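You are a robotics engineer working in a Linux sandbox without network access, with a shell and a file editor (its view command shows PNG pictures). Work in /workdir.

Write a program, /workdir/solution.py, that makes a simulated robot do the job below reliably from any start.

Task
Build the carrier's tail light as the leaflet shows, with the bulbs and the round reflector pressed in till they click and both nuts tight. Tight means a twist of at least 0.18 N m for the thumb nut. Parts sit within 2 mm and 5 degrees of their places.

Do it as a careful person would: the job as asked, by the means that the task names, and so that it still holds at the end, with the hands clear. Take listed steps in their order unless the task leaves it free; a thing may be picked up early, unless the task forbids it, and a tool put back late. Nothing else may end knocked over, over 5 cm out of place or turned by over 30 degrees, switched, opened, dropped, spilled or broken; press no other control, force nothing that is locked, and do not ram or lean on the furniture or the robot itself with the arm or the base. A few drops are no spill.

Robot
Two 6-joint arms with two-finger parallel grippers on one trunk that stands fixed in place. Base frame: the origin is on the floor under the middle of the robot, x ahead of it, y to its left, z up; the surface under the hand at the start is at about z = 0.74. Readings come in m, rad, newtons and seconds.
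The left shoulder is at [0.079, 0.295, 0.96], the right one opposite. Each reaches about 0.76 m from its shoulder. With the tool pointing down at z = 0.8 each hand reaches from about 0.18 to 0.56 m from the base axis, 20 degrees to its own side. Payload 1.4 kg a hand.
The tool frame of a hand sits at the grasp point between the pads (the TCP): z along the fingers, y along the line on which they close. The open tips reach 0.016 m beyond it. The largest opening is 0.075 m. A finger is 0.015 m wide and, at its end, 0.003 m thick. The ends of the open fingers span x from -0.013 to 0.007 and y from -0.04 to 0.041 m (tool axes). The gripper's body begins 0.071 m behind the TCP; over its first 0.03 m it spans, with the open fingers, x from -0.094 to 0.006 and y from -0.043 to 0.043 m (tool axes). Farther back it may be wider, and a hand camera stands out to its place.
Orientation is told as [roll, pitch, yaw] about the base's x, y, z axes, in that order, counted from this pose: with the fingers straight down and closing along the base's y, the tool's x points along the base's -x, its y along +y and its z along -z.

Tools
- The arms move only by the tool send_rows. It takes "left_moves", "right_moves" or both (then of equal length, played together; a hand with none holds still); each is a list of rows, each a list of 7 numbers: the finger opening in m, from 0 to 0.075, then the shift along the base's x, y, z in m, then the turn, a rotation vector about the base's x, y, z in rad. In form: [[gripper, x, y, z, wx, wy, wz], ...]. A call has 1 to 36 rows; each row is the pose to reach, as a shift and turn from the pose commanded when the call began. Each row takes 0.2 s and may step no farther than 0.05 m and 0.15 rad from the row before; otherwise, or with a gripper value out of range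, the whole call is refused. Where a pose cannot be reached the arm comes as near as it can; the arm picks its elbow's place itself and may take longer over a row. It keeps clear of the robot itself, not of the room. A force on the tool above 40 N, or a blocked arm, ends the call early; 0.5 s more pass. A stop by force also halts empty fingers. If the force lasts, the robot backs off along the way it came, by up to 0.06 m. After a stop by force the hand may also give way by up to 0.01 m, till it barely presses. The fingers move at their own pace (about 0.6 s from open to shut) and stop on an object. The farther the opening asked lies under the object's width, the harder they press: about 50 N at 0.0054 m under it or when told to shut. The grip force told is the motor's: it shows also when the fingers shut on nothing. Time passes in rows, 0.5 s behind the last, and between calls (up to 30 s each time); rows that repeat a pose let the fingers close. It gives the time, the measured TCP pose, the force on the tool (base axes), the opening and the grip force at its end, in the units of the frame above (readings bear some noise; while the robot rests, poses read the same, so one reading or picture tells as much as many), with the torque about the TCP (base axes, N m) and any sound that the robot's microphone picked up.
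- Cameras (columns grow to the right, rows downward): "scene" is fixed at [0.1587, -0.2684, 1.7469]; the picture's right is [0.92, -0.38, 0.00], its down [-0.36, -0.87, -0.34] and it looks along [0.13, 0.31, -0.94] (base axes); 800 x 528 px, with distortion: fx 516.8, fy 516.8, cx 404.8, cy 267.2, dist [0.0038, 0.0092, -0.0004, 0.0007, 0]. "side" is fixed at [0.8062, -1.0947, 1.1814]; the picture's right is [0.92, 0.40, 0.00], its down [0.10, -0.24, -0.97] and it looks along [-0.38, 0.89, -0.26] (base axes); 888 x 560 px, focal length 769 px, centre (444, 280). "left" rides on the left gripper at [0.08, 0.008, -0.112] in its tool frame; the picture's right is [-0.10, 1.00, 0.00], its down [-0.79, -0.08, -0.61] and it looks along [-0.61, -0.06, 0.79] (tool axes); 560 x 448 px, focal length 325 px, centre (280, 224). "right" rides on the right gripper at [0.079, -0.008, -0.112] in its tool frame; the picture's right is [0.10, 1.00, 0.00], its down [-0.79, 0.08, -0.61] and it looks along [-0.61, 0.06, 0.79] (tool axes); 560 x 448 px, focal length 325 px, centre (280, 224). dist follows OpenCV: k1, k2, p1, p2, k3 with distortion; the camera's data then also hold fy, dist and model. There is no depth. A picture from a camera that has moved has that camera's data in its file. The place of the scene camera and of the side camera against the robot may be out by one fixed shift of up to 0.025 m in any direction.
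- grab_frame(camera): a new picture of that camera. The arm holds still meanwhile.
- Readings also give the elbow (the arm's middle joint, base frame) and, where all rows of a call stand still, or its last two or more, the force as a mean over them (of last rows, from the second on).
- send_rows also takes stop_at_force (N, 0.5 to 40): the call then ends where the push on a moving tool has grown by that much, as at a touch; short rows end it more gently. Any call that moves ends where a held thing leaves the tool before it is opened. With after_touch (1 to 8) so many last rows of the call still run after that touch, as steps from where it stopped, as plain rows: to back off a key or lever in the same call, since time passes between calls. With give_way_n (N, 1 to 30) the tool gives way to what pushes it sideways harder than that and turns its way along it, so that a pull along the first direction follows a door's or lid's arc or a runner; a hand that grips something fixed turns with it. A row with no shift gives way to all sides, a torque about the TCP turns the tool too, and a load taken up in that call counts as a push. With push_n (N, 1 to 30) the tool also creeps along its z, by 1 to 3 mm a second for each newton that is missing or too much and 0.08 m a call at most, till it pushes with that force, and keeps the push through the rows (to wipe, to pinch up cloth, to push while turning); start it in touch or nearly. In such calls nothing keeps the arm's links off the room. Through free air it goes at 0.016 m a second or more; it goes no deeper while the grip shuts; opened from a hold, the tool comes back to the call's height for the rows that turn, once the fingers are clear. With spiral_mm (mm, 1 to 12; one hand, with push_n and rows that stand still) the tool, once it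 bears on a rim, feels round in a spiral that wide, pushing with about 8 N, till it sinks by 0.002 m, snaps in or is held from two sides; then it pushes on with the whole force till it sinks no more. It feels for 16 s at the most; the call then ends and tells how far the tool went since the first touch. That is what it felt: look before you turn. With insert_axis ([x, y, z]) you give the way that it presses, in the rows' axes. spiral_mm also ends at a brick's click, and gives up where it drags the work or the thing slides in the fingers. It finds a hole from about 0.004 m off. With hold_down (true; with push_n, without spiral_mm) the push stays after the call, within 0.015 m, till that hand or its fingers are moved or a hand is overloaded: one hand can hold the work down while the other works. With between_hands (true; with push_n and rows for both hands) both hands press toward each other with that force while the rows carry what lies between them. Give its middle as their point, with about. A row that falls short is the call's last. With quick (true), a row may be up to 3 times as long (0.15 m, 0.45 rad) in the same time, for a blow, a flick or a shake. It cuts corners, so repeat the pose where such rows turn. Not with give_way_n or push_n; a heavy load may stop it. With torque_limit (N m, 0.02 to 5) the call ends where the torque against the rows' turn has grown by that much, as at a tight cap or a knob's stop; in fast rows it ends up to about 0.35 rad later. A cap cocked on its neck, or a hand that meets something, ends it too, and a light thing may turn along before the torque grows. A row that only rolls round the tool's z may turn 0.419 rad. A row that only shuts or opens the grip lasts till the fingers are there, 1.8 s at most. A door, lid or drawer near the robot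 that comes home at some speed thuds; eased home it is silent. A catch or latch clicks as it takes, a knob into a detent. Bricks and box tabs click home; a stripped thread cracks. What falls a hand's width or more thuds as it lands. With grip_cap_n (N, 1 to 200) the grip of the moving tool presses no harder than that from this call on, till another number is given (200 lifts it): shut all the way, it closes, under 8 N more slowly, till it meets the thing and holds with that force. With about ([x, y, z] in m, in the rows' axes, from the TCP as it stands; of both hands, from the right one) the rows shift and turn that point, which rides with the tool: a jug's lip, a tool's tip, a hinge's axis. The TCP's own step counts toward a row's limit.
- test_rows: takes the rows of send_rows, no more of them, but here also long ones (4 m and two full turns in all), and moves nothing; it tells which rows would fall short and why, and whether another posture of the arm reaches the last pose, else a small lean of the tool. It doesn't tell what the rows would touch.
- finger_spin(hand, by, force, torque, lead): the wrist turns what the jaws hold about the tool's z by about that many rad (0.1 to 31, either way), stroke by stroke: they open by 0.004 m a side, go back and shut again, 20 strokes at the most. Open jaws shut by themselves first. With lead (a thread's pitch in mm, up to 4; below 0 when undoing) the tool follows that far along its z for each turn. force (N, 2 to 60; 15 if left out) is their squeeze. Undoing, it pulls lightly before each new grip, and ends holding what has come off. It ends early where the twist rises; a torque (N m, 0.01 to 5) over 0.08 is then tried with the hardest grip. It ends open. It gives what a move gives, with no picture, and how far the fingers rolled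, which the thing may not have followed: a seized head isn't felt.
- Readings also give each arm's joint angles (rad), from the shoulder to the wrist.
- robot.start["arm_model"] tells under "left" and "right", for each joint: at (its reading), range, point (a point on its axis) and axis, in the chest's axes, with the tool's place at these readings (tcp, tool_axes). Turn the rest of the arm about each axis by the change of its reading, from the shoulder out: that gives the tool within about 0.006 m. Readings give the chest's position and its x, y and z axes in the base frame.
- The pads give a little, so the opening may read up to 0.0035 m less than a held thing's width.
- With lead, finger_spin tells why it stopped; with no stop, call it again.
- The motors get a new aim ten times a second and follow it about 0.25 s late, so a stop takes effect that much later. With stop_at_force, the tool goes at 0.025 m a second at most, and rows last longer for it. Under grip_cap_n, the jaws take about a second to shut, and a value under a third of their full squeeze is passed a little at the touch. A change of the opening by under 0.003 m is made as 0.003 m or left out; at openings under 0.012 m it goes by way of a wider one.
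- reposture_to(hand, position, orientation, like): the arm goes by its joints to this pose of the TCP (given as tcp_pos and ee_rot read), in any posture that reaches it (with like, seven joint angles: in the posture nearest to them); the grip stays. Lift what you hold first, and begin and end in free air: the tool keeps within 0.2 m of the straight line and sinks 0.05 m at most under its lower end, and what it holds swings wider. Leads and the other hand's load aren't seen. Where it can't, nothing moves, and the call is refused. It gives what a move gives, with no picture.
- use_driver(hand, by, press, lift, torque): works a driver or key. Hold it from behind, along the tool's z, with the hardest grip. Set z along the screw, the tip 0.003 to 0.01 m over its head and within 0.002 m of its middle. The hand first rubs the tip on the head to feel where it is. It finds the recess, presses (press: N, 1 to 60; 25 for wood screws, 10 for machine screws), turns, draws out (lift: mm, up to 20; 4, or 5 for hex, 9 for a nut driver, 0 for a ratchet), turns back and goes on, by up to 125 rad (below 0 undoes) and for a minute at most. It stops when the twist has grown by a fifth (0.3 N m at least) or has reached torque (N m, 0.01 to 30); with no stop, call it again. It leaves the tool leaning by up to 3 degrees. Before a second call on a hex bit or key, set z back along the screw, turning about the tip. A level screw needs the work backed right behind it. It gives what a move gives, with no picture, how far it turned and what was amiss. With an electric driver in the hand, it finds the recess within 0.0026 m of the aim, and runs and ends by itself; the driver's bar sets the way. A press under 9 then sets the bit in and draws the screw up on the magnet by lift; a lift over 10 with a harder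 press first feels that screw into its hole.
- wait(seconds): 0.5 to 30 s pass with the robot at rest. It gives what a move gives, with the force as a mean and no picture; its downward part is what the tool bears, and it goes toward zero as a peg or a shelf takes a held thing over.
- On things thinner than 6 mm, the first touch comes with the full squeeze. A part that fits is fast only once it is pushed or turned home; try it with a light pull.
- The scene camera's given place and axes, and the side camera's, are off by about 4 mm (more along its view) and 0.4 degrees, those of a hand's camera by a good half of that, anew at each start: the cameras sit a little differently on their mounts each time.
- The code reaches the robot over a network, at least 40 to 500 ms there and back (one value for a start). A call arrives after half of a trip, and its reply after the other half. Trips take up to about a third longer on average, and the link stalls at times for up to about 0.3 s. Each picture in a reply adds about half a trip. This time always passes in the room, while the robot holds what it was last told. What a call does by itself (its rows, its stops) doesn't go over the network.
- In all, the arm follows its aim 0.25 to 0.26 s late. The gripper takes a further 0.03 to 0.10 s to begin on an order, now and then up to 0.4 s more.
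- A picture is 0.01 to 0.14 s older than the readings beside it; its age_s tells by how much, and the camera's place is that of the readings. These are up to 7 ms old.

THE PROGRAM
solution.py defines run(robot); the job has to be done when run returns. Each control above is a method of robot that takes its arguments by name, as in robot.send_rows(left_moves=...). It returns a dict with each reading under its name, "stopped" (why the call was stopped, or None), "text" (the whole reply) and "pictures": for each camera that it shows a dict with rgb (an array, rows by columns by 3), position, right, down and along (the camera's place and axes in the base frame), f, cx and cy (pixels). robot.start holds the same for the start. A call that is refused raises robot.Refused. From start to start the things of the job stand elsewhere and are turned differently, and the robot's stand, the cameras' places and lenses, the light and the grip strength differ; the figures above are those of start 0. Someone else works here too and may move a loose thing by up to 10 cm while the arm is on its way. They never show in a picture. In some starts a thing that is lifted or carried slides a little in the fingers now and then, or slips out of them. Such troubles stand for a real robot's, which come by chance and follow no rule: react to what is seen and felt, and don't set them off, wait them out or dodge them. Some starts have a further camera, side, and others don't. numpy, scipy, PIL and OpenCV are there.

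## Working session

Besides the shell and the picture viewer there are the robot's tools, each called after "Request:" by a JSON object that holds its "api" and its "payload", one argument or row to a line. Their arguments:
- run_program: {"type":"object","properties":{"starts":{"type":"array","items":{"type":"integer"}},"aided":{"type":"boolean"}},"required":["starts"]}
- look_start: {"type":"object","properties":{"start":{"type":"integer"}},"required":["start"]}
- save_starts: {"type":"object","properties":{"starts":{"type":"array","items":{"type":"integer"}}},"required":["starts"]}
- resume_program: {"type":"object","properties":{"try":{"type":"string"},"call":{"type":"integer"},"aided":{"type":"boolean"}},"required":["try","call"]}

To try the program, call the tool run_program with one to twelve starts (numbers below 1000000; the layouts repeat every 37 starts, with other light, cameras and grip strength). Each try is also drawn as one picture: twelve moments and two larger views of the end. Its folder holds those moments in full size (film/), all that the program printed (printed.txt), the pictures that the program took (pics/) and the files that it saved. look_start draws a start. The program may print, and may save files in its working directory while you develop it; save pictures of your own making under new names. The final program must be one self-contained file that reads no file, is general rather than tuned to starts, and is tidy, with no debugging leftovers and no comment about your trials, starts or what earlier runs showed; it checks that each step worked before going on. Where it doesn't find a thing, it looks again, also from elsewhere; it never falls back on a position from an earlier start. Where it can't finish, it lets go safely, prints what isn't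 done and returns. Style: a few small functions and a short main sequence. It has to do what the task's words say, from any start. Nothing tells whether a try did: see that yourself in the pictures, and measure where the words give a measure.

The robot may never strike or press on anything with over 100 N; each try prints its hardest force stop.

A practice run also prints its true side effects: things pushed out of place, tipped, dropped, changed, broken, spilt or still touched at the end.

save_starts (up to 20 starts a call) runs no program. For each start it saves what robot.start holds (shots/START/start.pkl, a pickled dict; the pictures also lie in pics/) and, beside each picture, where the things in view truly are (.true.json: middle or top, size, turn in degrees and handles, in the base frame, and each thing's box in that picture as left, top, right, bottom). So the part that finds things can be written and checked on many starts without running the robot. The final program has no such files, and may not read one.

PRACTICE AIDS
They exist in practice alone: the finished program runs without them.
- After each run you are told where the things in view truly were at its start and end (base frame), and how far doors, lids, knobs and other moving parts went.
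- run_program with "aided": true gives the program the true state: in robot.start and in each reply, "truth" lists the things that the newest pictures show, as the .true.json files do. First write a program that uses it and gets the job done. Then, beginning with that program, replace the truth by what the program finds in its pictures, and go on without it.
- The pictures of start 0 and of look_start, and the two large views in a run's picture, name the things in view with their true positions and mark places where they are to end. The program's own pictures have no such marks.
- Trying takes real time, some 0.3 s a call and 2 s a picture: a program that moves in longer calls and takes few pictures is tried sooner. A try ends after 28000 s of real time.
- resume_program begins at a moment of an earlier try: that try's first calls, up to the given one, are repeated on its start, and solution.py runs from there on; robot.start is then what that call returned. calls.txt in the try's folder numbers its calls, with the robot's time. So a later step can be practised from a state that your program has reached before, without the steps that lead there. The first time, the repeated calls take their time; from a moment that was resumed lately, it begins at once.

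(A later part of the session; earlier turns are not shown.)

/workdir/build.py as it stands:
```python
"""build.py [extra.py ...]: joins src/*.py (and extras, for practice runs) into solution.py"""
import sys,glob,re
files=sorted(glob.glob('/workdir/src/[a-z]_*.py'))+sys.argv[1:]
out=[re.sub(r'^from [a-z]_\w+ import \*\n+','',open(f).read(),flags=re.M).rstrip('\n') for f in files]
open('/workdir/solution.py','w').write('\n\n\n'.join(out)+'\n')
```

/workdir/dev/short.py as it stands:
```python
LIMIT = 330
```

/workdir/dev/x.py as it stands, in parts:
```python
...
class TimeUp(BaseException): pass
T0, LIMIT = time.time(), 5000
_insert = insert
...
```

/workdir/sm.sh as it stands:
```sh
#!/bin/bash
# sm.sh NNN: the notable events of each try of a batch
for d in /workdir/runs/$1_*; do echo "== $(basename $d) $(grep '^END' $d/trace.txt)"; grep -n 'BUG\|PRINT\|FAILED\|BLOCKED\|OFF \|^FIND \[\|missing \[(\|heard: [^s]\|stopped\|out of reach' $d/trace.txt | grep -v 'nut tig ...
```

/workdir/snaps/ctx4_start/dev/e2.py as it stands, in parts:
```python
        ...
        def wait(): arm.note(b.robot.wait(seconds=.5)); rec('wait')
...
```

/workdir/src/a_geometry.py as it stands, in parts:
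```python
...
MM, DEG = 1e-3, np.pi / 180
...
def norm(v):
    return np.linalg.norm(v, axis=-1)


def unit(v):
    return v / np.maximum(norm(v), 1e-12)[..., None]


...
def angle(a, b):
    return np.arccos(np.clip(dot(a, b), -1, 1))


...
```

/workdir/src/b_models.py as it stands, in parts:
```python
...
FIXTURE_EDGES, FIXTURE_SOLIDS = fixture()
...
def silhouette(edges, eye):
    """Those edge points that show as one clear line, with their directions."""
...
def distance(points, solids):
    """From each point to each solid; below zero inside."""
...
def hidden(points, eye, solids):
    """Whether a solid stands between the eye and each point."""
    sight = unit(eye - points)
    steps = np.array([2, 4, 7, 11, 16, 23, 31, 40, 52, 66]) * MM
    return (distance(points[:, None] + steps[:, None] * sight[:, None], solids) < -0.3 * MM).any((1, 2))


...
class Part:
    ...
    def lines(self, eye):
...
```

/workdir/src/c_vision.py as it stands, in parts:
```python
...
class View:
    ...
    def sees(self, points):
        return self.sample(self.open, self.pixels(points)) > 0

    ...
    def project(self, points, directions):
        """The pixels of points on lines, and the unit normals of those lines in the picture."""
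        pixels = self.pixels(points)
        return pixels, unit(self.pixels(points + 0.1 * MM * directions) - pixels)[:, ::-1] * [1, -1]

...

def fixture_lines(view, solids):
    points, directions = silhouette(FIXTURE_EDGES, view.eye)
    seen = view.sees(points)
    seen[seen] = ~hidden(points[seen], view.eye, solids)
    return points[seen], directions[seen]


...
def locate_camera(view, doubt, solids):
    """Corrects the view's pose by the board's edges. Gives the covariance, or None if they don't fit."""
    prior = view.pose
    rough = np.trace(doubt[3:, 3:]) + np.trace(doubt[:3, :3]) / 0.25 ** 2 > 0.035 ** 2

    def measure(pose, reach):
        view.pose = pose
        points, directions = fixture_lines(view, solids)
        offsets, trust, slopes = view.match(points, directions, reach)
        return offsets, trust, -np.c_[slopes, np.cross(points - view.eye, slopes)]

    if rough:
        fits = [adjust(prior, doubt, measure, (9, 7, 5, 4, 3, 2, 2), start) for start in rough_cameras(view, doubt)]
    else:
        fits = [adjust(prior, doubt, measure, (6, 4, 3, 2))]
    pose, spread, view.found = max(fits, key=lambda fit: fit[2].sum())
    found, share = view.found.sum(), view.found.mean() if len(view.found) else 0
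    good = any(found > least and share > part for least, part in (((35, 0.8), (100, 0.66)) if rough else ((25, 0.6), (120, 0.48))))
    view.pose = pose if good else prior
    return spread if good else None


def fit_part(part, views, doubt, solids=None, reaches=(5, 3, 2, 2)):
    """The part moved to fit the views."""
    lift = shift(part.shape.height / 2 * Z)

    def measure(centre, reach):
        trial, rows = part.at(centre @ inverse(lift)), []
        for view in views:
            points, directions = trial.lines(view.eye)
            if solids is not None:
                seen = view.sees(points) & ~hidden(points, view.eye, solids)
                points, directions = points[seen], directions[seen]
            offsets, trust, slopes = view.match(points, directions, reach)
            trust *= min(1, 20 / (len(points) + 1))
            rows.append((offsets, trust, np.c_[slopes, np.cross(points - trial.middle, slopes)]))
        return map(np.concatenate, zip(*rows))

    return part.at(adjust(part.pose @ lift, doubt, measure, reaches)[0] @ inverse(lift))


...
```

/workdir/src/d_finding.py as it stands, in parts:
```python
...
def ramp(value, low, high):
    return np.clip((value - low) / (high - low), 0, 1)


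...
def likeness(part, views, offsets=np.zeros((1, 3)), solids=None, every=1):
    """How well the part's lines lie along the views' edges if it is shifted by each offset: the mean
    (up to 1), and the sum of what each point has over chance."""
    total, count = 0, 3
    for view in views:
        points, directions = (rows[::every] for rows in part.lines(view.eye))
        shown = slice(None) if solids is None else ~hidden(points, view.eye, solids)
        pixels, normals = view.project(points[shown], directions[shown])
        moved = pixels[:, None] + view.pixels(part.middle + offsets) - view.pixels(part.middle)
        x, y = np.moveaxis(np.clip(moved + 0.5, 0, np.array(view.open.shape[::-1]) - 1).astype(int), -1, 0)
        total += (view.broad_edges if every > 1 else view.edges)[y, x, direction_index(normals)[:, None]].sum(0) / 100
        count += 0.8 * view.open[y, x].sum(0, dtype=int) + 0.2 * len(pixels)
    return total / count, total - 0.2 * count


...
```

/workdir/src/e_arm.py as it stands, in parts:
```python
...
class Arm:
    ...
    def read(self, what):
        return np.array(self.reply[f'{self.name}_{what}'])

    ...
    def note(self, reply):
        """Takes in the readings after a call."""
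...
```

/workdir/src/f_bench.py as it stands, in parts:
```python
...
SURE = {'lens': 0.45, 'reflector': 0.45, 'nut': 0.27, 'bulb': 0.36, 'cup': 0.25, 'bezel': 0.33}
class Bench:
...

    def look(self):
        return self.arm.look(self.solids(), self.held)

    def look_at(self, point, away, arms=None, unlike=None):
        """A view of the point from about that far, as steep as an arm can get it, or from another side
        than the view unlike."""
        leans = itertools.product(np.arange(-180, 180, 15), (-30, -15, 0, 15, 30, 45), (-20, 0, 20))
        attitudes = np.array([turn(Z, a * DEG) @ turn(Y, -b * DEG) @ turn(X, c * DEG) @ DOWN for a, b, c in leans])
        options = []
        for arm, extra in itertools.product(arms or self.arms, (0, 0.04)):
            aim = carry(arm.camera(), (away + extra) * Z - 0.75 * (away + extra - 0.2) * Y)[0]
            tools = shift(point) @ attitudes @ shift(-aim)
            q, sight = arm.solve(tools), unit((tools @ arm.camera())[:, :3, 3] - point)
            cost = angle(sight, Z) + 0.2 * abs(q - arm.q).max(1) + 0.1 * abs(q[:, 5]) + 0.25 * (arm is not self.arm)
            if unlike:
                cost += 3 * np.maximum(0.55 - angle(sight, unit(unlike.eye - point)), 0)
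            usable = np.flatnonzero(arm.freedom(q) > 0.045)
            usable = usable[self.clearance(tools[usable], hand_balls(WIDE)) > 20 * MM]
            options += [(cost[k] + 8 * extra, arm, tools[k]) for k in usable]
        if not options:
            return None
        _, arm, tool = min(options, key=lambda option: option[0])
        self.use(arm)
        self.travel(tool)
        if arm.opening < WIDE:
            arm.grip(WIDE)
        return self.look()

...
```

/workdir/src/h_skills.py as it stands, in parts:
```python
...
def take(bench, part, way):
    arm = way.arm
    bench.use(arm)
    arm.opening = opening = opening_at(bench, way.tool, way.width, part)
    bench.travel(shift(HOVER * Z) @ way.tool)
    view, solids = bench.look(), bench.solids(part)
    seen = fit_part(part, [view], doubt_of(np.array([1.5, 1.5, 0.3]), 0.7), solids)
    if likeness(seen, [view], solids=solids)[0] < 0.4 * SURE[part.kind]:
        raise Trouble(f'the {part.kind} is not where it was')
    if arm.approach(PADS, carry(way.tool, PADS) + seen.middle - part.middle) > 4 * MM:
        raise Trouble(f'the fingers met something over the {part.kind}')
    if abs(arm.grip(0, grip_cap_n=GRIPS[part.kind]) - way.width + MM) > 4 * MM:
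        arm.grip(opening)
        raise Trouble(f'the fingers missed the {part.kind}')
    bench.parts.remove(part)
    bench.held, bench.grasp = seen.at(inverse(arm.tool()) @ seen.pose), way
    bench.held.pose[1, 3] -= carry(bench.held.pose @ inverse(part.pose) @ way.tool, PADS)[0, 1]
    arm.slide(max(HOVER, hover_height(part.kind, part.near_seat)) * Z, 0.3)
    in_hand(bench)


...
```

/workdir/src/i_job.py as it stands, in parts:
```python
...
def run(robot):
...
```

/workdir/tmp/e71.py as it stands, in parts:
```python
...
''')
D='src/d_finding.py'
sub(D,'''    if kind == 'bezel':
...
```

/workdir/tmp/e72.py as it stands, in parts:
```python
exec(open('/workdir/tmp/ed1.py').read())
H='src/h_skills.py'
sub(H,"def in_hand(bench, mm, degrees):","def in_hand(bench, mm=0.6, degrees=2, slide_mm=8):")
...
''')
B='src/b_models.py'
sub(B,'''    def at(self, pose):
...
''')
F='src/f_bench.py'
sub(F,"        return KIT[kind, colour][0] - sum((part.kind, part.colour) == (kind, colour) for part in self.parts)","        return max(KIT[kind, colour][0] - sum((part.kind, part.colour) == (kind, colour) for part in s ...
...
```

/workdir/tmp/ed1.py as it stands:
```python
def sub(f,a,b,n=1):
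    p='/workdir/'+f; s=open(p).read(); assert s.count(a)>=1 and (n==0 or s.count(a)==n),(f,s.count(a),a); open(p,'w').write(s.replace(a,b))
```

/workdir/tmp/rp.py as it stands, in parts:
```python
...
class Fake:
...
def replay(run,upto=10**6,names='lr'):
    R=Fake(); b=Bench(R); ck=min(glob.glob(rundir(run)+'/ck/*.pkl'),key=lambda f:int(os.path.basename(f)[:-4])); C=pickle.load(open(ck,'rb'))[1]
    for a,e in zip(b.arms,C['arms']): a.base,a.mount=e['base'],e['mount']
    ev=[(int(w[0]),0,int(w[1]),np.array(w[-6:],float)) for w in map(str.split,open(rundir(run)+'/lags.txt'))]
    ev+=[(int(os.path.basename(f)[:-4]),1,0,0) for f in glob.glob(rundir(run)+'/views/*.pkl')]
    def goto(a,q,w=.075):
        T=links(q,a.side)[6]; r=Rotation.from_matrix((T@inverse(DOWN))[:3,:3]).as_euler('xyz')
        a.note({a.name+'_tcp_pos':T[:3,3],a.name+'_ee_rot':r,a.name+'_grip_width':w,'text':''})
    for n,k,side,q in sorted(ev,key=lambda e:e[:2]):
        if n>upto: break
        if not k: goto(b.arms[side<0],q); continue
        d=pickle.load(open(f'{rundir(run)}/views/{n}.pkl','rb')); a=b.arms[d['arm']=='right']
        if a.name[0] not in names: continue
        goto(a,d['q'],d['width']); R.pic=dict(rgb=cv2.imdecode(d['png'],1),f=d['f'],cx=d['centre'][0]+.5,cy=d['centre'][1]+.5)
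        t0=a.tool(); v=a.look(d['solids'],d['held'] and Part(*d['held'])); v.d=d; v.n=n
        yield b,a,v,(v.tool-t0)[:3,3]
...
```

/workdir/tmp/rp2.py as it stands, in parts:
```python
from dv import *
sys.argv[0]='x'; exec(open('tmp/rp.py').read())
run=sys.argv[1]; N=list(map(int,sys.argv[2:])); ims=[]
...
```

```bash
cd /workdir && ./py tmp/rp.py 029_start14 029_start8 > tmp/rp_before.txt 2>&1; cat > tmp/ed8.py <<'EOF'
exec(open('/workdir/tmp/ed1.py').read())
sub('src/b_models.py','''    sight = unit(eye - points)
    steps = np.array([2, 4, 7, 11, 16, 23, 31, 40, 52, 66]) * MM
    return (distance(points[:, None] + steps[:, None] * sight[:, None], solids) < -0.3 * MM).any((1, 2))
''','''    steps = np.array([2, 4, 7, 11, 16, 23, 31, 40, 52, 66, 82, 100, 120, 145]) * MM
    rays = points[:, None] + steps[:, None] * unit(eye - points)[:, None]
    inside = rays[..., 2] < solids[:, 6].max(initial=0)
    inside[inside] = (distance(rays[inside], solids) < -0.3 * MM).any(1)
    return inside.any(1)
''')
sub('src/c_vision.py','''def fixture_lines(view, solids):
    points, directions = silhouette(FIXTURE_EDGES, view.eye)
    seen = view.sees(points)
    seen[seen] = ~hidden(points[seen], view.eye, solids)
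    return points[seen], directions[seen]
''','''def shown(lines, view, solids):
    """Those of the points and directions that the view shows."""
    points, directions = lines
    seen = view.sees(points)
    seen[seen] = ~hidden(points[seen], view.eye, solids)
    return points[seen], directions[seen]
''')
sub('src/c_vision.py','points, directions = fixture_lines(view, solids)','points, directions = shown(silhouette(FIXTURE_EDGES, view.eye), view, solids)')
sub('src/c_vision.py','''    good = any(found > least and share > part for least, part in (((35, 0.8), (100, 0.66)) if rough else ((25, 0.6), (120, 0.48))))
''','''    enough = ((60, 0.8), (100, 0.66)) if rough else ((16, 0.72), (25, 0.6), (120, 0.48))
    good = any(found > least and share > part for least, part in enough)
''')
sub('src/c_vision.py','''            points, directions = trial.lines(view.eye)
            if solids is not None:
                seen = view.sees(points) & ~hidden(points, view.eye, solids)
                points, directions = points[seen], directions[seen]
''','''            points, directions = shown(trial.lines(view.eye), view, solids)
''')
sub('src/c_vision.py','def fit_part(part, views, doubt, solids=None, reaches','def fit_part(part, views, doubt, solids, reaches')
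sub('src/d_finding.py','''        shown = slice(None) if solids is None else ~hidden(points, view.eye, solids)
        pixels, normals = view.project(points[shown], directions[shown])
''','''        seen = slice(None) if solids is None else ~hidden(points, view.eye, solids)
        pixels, normals = view.project(points[seen], directions[seen])
''')
sub('src/f_bench.py','''    def look(self):
        return self.arm.look(self.solids(), self.held)
''','''    def look(self):
        """A view from the hand at work; a second one, after a pause, if the board's edges don't fit the first."""
        solids = self.solids()
        solids[len(FIXTURE_SOLIDS):, 5:7] += [[0 if part.seated else 4 * MM] for part in self.parts]
        view = self.arm.look(solids, self.held)
        if not view.located and len(view.found) > 60:
            self.arm.note(self.robot.wait(seconds=1))
            view = self.arm.look(solids, self.held)
        return view
''')
sub('src/f_bench.py','''            cost = angle(sight, Z) + 0.2 * abs(q - arm.q).max(1) + 0.1 * abs(q[:, 5]) + 0.25 * (arm is not self.arm)
''','''            cost = angle(sight, Z) + 0.2 * abs(q - arm.q).max(1) + 0.1 * abs(q[:, 5]) + 0.25 * (arm is not self.arm)
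            cost += 0.5 * ramp(q[:, 2], 0.9, 0.4)
''')
sub('src/h_skills.py','''    if likeness(seen, [view], solids=solids)[0] < 0.4 * SURE[part.kind]:
''','''    in_sight = len(shown(seen.lines(view.eye), view, solids)[0]) > 15
    if in_sight and likeness(seen, [view], solids=solids)[0] < 0.4 * SURE[part.kind]:
''')
sub('tmp/rp.py',"v=a.look(d['solids'],d['held'] and Part(*d['held']))","S=d['solids'].copy(); S[len(S)-len(d['parts']):,5:7]+=[[0 if p[3] or INFL else .004] for p in d['parts']]; v=a.look(S,d['held'] and Part(*d['held']))")
sub('tmp/rp.py',"    R=Fake(); b=Bench(R);","    INFL=int(run[:3])>30; R=Fake(); b=Bench(R);")
EOF
./py tmp/ed8.py && ./py tmp/rp.py 029_start14 029_start8 > tmp/rp_after.txt 2>&1; cat tmp/rp_before.txt; echo; cat tmp/rp_after.txt
```

```text
029_start14 corr pct 50/90/99 [0.9 1.8 5.5] zeros [array([   3.,    3., -121.,   29.,  -20.]), array([ -4.,   1.,  12., -12.,  10.])]  52l:5.5(n111 0.89 b0.9) 150l:U(n47 0.57 b1.5) 207l:U(n146 0.28 b1.3) 216l:U(n33 0.08 b0.7) 231l:U(n12 0.94 b0.7) 264l:U(n64 0.59 b1.4) 446r:U(n174 0.17 b1.6) 653r:U(n30 0.74 b1.2) 665r:U(n30 0.73 b1.1) 813r:U(n153 0.34 b1.6) 909l:3.3(n377 0.83 b0.6) 920l:4.0(n160 0.89 b0.6) 966l:3.3(n218 0.86 b0.9) 980l:3.0(n115 0.85 b0.4) 990r:3.4(n324 0.78 b0.9) 1006r:3.4(n332 0.78 b1.0) 1300r:5.4(n43 0.82 b0.6) 1303r:5.8(n143 0.84 b0.7) 1307r:5.0(n44 0.81 b0.6) 1328r:U(n61 0.55 b0.6) 1330r:5.9(n137 0.90 b1.3) 1416r:5.5(n88 0.90 b1.0) 1418r:U(n144 0.63 b1.8) 1426r:U(n88 0.60 b1.8) 1428r:4.7(n117 0.64 b1.2) 1457r:3.1(n220 0.82 b0.9) 1769r:U(n36 0.40 b0.9) 1785r:U(n23 0.82 b0.9)
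029_start8 corr pct 50/90/99 [0.8 1.9 3.5] zeros [array([ -3.,   1., -64., -22.,   0.]), array([  0.,   1., -12.,  -3.,  55.])]  334l:U(n20 0.93 b0.5) 338l:U(n0 0.00 b0.6) 356l:U(n30 0.22 b0.7) 383l:U(n51 0.47 b1.5) 421r:U(n77 0.57 b0.7) 488r:3.4(n187 0.85 b0.9) 603r:U(n188 0.59 b2.3) 654r:U(n252 0.39 b0.6) 847r:U(n150 0.53 b1.6) 1197l:U(n19 0.74 b1.3) 1245l:5.8(n40 0.94 b0.6) 1251l:4.9(n127 0.70 b0.6) 1272l:U(n84 0.44 b0.6) 1274l:U(n88 0.39 b0.6) 1286l:U(n81 0.62 b0.9) 1290l:3.2(n96 0.84 b1.0) 1294l:3.0(n240 0.71 b0.7)

029_start14 corr pct 50/90/99 [0.8 1.6 3.4] zeros [array([   4.,    3., -121.,   28.,  -21.]), array([ -1.,   0.,   8., -11.,  11.])]  52l:6.0(n107 0.89 b0.9) 207l:U(n121 0.27 b1.3) 216l:U(n33 0.08 b0.7) 231l:U(n12 0.94 b0.7) 264l:U(n100 0.36 b1.4) 446r:U(n162 0.20 b1.6) 813r:U(n123 0.43 b1.6) 920l:3.8(n160 0.89 b0.6) 929l:3.3(n289 0.87 b0.6) 966l:3.4(n204 0.89 b0.9) 1300r:U(n43 0.87 b0.6) 1307r:U(n44 0.81 b0.6) 1328r:U(n59 0.59 b0.6) 1769r:U(n36 0.36 b0.9)
029_start8 corr pct 50/90/99 [0.7 1.5 2.6] zeros [array([ -3.,   2., -59., -15.,  -6.]), array([  0.,   2., -12.,  -2.,  55.])]  274l:3.2(n87 0.88 b0.6) 338l:U(n0 0.00 b0.6) 356l:U(n30 0.22 b0.7) 421r:U(n75 0.58 b0.7) 488r:3.4(n179 0.86 b0.9) 847r:U(n125 0.39 b1.6) 1245l:U(n39 0.95 b0.6) 1248l:U(n51 0.92 b0.9) 1253l:U(n2 1.00 b0.7)
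```

```bash
cd /workdir && cat tmp/rp2.py; cat show.py
```

```text
from dv import *
sys.argv[0]='x'; exec(open('tmp/rp.py').read())
run=sys.argv[1]; N=list(map(int,sys.argv[2:])); ims=[]
import e_arm
_l=e_arm.locate_camera; LOG=[]
def lc(view,doubt,solids):
    p=view.pose; r=_l(view,doubt,solids); LOG.append((p,len(view.found),view.found.mean() if len(view.found) else 0,np.sqrt(np.diag(doubt))*1e3)); return r
e_arm.locate_camera=lc
for b,a,v,c in replay(run,max(N)):
    if v.n in N:
        print(v.n,v.located,c*1e3,[(n,round(s,2),d.round(1).tolist()) for _,n,s,d in LOG]); v.pose=LOG[0][0]
        im=v.rgb.copy(); dots(im,v.pixels(fixture_lines(v,v.d['solids'])[0]),(255,0,255)); cv2.putText(im,str(v.n),(2,14),0,.45,(0,255,255)); ims.append(im)
    LOG.clear()
save('/workdir/tmp/show.png',sheet(ims,3))
"""show.py RUN [-r] [-hHALF_MM] [-nPX] [-cCOLS] N... : zoom round the TCP (or whole with -h0), models overlaid unless -r"""
from dv import *
a=sys.argv[2:]; o={x[1]:x[2:] for x in a if x[0]=='-'}; half=float(o.get('h',50))*MM; n=int(o.get('n',330)); ims=[]
for k in [x for x in a if x[0]!='-']:
    v=view(sys.argv[1],k); P=[] if 'r' in o else [p for p in [v.held] if p]+v.parts
    c=np.array(eval(o['p']))*MM if 'p' in o else carry(v.tool,float(o.get('z',20))*MM*Z)[0]
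    if half: ims.append(close(v,c,half,P,n,k,'r' not in o))
    else:
        im=v.rgb.copy()
        for p in P: dots(im,v.pixels(p.lines(v.eye)[0]))
        if 'r' not in o: dots(im,v.pixels(fixture_lines(v,v.solids)[0]),(255,0,255))
        cv2.putText(im,k,(2,14),0,.45,(0,255,255)); ims.append(im)
save('/workdir/tmp/show.png',sheet(ims,min(len(ims),int(o.get('c',4 if half else 2)))))
```

```bash
cd /workdir && sed -i "s/fixture_lines(v,v.d\['solids'\])/shown(silhouette(FIXTURE_EDGES,v.eye),v,v.d['solids'])/" tmp/rp2.py && sed -i "s/fixture_lines(v,v.solids)/shown(silhouette(FIXTURE_EDGES,v.eye),v,v.solids)/" show.py && grep -n fixture_lines *.py dev/*.py | grep -v solution; sed -i "s#save('/workdir/tmp/show.png',sheet(ims,3))#save('/workdir/tmp/show%s.png'%run[-2:],sheet(ims,2))#" tmp/rp2.py; ./py tmp/rp2.py 029_start14 446 813 & ./py tmp/rp2.py 029_start8 421 847; wait; ./py -c "
import cv2,numpy as np
cv2.imwrite('tmp/show.png',np.vstack([cv2.imread('tmp/show14.png'),cv2.imread('tmp/showt8.png')]))"
```

```text
dv.py:18:    if fix: dots(im,v.pixels(fixture_lines(v,FIXTURE_SOLIDS)[0])@A[:,:2].T+A[:,2],(255,0,255),1.2)
446 False [0. 0. 0.] [(97, np.float64(0.24), [0.9, 1.0, 0.9, 3.2, 2.3, 2.5]), (162, np.float64(0.2), [7.8, 7.8, 3.0, 18.1, 16.7, 16.4])]
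813 False [0. 0. 0.] [(99, np.float64(0.29), [0.8, 0.9, 0.7, 2.8, 2.1, 2.4]), (123, np.float64(0.43), [7.8, 7.8, 3.0, 17.8, 16.9, 16.3])]
421 False [-0.  0.  0.] [(74, np.float64(0.53), [0.9, 1.1, 0.9, 2.4, 3.1, 2.4]), (75, np.float64(0.58), [7.5, 7.6, 3.8, 14.0, 19.8, 16.8])]
847 False [-0.  0.  0.] [(126, np.float64(0.52), [0.8, 0.8, 0.7, 2.7, 2.1, 2.4]), (125, np.float64(0.39), [7.7, 7.9, 3.0, 19.5, 15.1, 16.1])]
```

View /workdir/tmp/show.png

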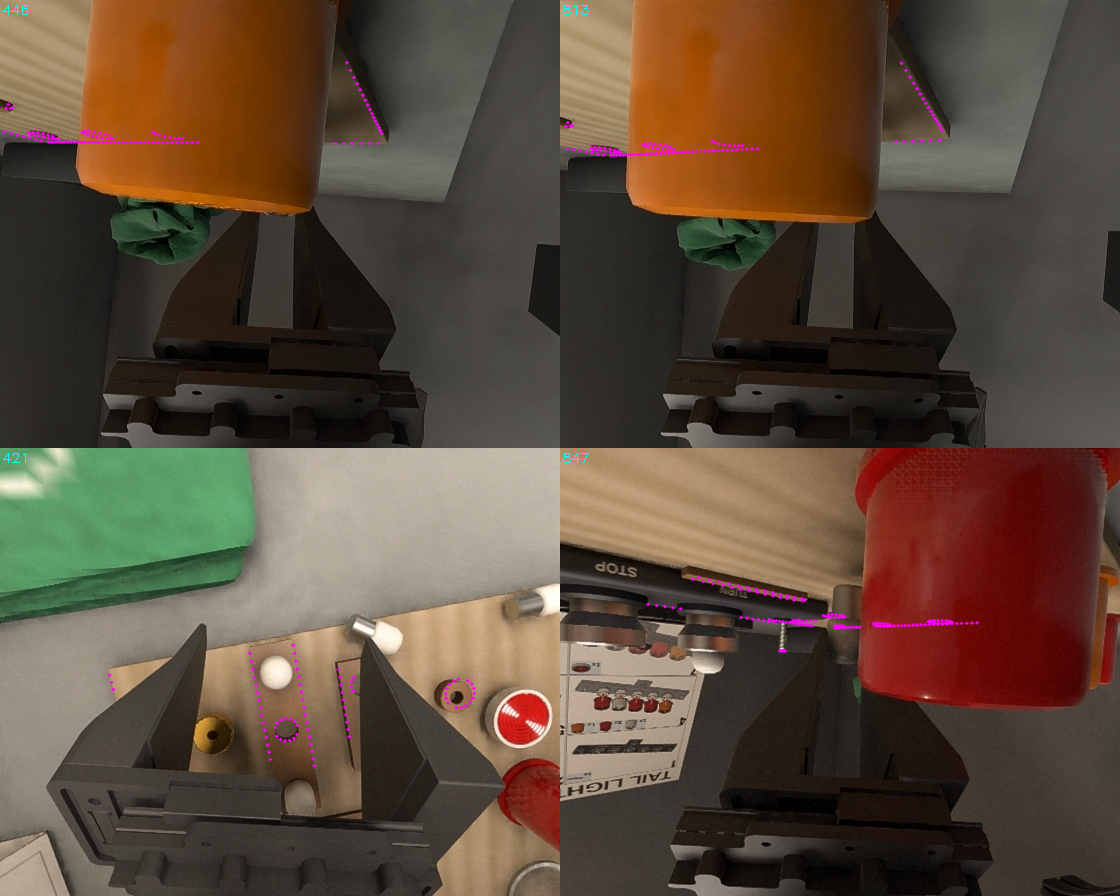

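```bash
cd /workdir && cat > tmp/ed9.py <<'EOF'
exec(open('/workdir/tmp/ed1.py').read())
sub('src/b_models.py','''    steps = np.array([2, 4, 7, 11, 16, 23, 31, 40, 52, 66, 82, 100, 120, 145]) * MM
    rays = points[:, None] + steps[:, None] * unit(eye - points)[:, None]
    inside = rays[..., 2] < solids[:, 6].max(initial=0)
''','''    steps = np.r_[2, 4, 7, 11, 16, 23, 31, 40, 52, 66, 85:400:25] * MM
    rays = points[:, None] + steps[:, None] * unit(eye - points)[:, None]
    inside = (rays[..., 2] < solids[:, 6].max(initial=0)) & (steps < norm(eye - points)[:, None])
''')
sub('dv.py','fixture_lines(v,FIXTURE_SOLIDS)','shown(silhouette(FIXTURE_EDGES,v.eye),v,FIXTURE_SOLIDS)')
EOF
./py tmp/ed9.py && (./py tmp/rp.py 029_start14 & ./py tmp/rp.py 029_start8; wait); ./py build.py dev/log.py dev/x.py dev/short.py
```

```text
029_start8 corr pct 50/90/99 [0.7 1.5 2.6] zeros [array([ -3.,   2., -58., -15.,  -6.]), array([  1.,   3., -11.,  -2.,  55.])]  274l:3.2(n87 0.88 b0.6) 338l:U(n0 0.00 b0.6) 356l:U(n30 0.22 b0.7) 421r:U(n75 0.58 b0.7) 488r:3.4(n179 0.86 b0.9) 1245l:U(n39 0.95 b0.6) 1248l:U(n50 0.93 b0.9) 1253l:U(n2 1.00 b0.7)
029_start14 corr pct 50/90/99 [0.8 1.6 3.4] zeros [array([   3.,    3., -122.,   28.,  -21.]), array([ -1.,   1.,   8., -11.,  11.])]  52l:6.0(n107 0.89 b0.9) 207l:U(n149 0.22 b1.3) 216l:U(n33 0.08 b0.7) 231l:U(n12 0.94 b0.7) 264l:U(n99 0.36 b1.4) 272l:U(n187 0.65 b1.5) 920l:3.7(n160 0.89 b0.6) 929l:3.4(n289 0.87 b0.6) 966l:3.5(n204 0.89 b0.9) 1300r:U(n43 0.81 b0.6) 1307r:U(n44 0.81 b0.6) 1328r:U(n60 0.60 b0.6) 1769r:U(n37 0.40 b0.9)
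```

```bash
cd /workdir && ./py tmp/rp2.py 029_start14 1300 1307 & ./py tmp/rp2.py 029_start8 1245 1248; wait; cd /workdir; ./py -c "
import cv2,numpy as np
cv2.imwrite('tmp/show.png',np.vstack([cv2.imread('tmp/show14.png'),cv2.imread('tmp/showt8.png')]))"
```

```text
1245 False [ 0. -0.  0.] [(40, np.float64(0.57), [0.7, 0.8, 0.8, 1.8, 2.5, 2.1]), (39, np.float64(0.95), [7.7, 7.7, 3.9, 14.2, 18.9, 17.6])]
1248 False [ 0. -0.  0.] [(31, np.float64(0.71), [0.9, 0.8, 0.8, 1.7, 2.6, 2.1]), (50, np.float64(0.93), [7.6, 7.6, 3.8, 14.0, 20.0, 16.5])]
1300 False [ 0. -0.  0.] [(43, np.float64(0.53), [1.0, 0.9, 0.9, 1.7, 2.6, 2.2]), (43, np.float64(0.81), [7.6, 7.7, 3.8, 14.0, 19.4, 17.1])]
1307 False [ 0. -0.  0.] [(41, np.float64(0.56), [0.6, 0.8, 0.8, 1.7, 2.5, 2.1]), (44, np.float64(0.81), [7.6, 7.7, 3.8, 14.0, 19.5, 17.0])]
```

View /workdir/tmp/show.png

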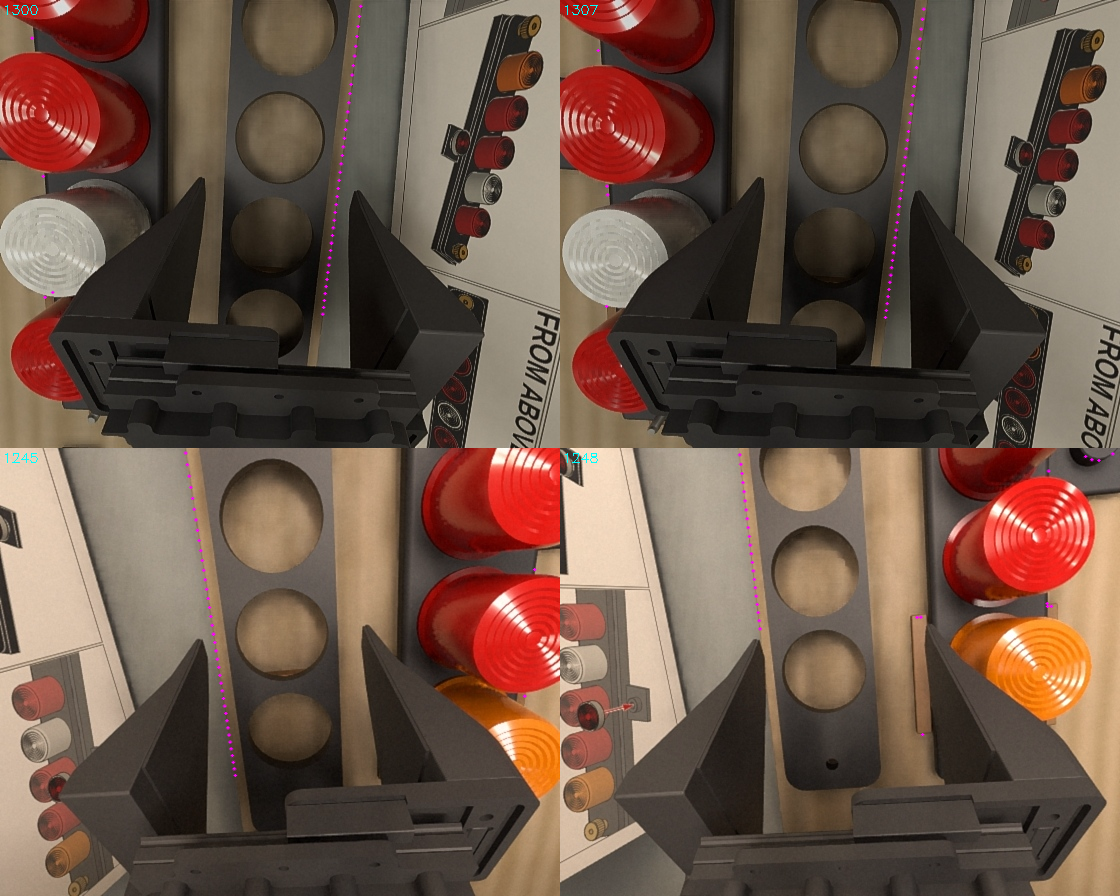

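Request:
{"api": "run_program", "payload": {
  "starts": [16],
  "aided": true
}}

```text
start 16: the program ran to its end; ended at 326 s after 272 calls; force stops 0; side effects: none; picture: runs/031_start16/film.png
truly, at the start (base frame, m): reflector cup middle [0.597, 0.233, 0.76], turned 71.0 degrees; orange lens middle [0.326, 0.059, 0.773], turned -40.0 degrees; reflector cup middle [0.596, 0.16, 0.76], turned -25.0 degrees; red lens middle [0.325, -0.052, 0.773], turned 6.0 degrees; reflector cup middle [0.33, 0.137, 0.76], turned 43.0 degrees; red lens middle [0.335, -0.234, 0.773], turned -93.0 degrees; reflector cup middle [0.491, 0.154, 0.76], turned -90.0 degrees; white lens middle [0.298, -0.397, 0.773], turned -139.0 degrees; reflector cup middle [0.427, 0.164, 0.76], turned 13.0 degrees; red lens middle [0.313, 0.215, 0.773], turned -46.0 degrees; lens bezel middle [0.57, -0.08, 0.763], turned -90.0 degrees; push-fit bulb middle [0.629, -0.363, 0.749], turned -25.0 degrees; push-fit bulb middle [0.5, -0.348, 0.767], turned -90.0 degrees; push-fit bulb middle [0.641, -0.246, 0.749], turned -52.0 degrees; push-fit bulb middle [0.316, -0.128, 0.758], turned 53.0 degrees; push-fit bulb middle [0.35, -0.176, 0.758], turned -91.0 degrees
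truly, at the end (base frame, m): reflector cup middle [0.473, -0.08, 0.78], turned 31.0 degrees; orange lens middle [0.389, 0.008, 0.773], turned -41.0 degrees; reflector cup middle [0.473, -0.137, 0.78], turned -54.0 degrees; red lens middle [0.325, -0.052, 0.773], turned 6.0 degrees; reflector cup middle [0.472, -0.192, 0.78], turned -37.0 degrees; red lens middle [0.335, -0.234, 0.773], turned -93.0 degrees; reflector cup middle [0.474, -0.024, 0.78], turned -129.0 degrees; white lens middle [0.298, -0.397, 0.773], turned -139.0 degrees; reflector cup middle [0.473, 0.031, 0.78], turned -107.0 degrees; red lens middle [0.313, 0.215, 0.773], turned -46.0 degrees; lens bezel middle [0.57, -0.08, 0.763], turned -90.0 degrees; push-fit bulb middle [0.629, -0.363, 0.749], turned -25.0 degrees; push-fit bulb middle [0.5, -0.348, 0.767], turned -90.0 degrees; push-fit bulb middle [0.641, -0.246, 0.749], turned -52.0 degrees; push-fit bulb middle [0.317, -0.129, 0.759], turned -36.0 degrees; push-fit bulb middle [0.352, -0.176, 0.759], turned -2.0 degrees
time up
```

```bash
cd /workdir && ./sm.sh 031; sed -i 's/T0, LIMIT = time.time(), 5000/T0, LIMIT = time.time(), 6500/' dev/log.py; ./py build.py dev/log.py dev/x.py; ./snap.sh ctx8_b032; df -h /workdir | tail -1
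```

```text
== 031_start16 END calls 272 cpu 32 real 333 MB 298
323:   in hand cup[10.8 0.1 21.5] ax(-36.2 -0.8) moved [0.2 -0.2 -0.0] belief 0.41 OFF 3.0 mid [-3.6 -54.7 805.2] tilt 1 ['cup[-2.0 -57.0 804.0] t1 z[0.793, 0.815]']
347:PRINT time up
/dev/vda        252G  4.0G   78G   5% /
```

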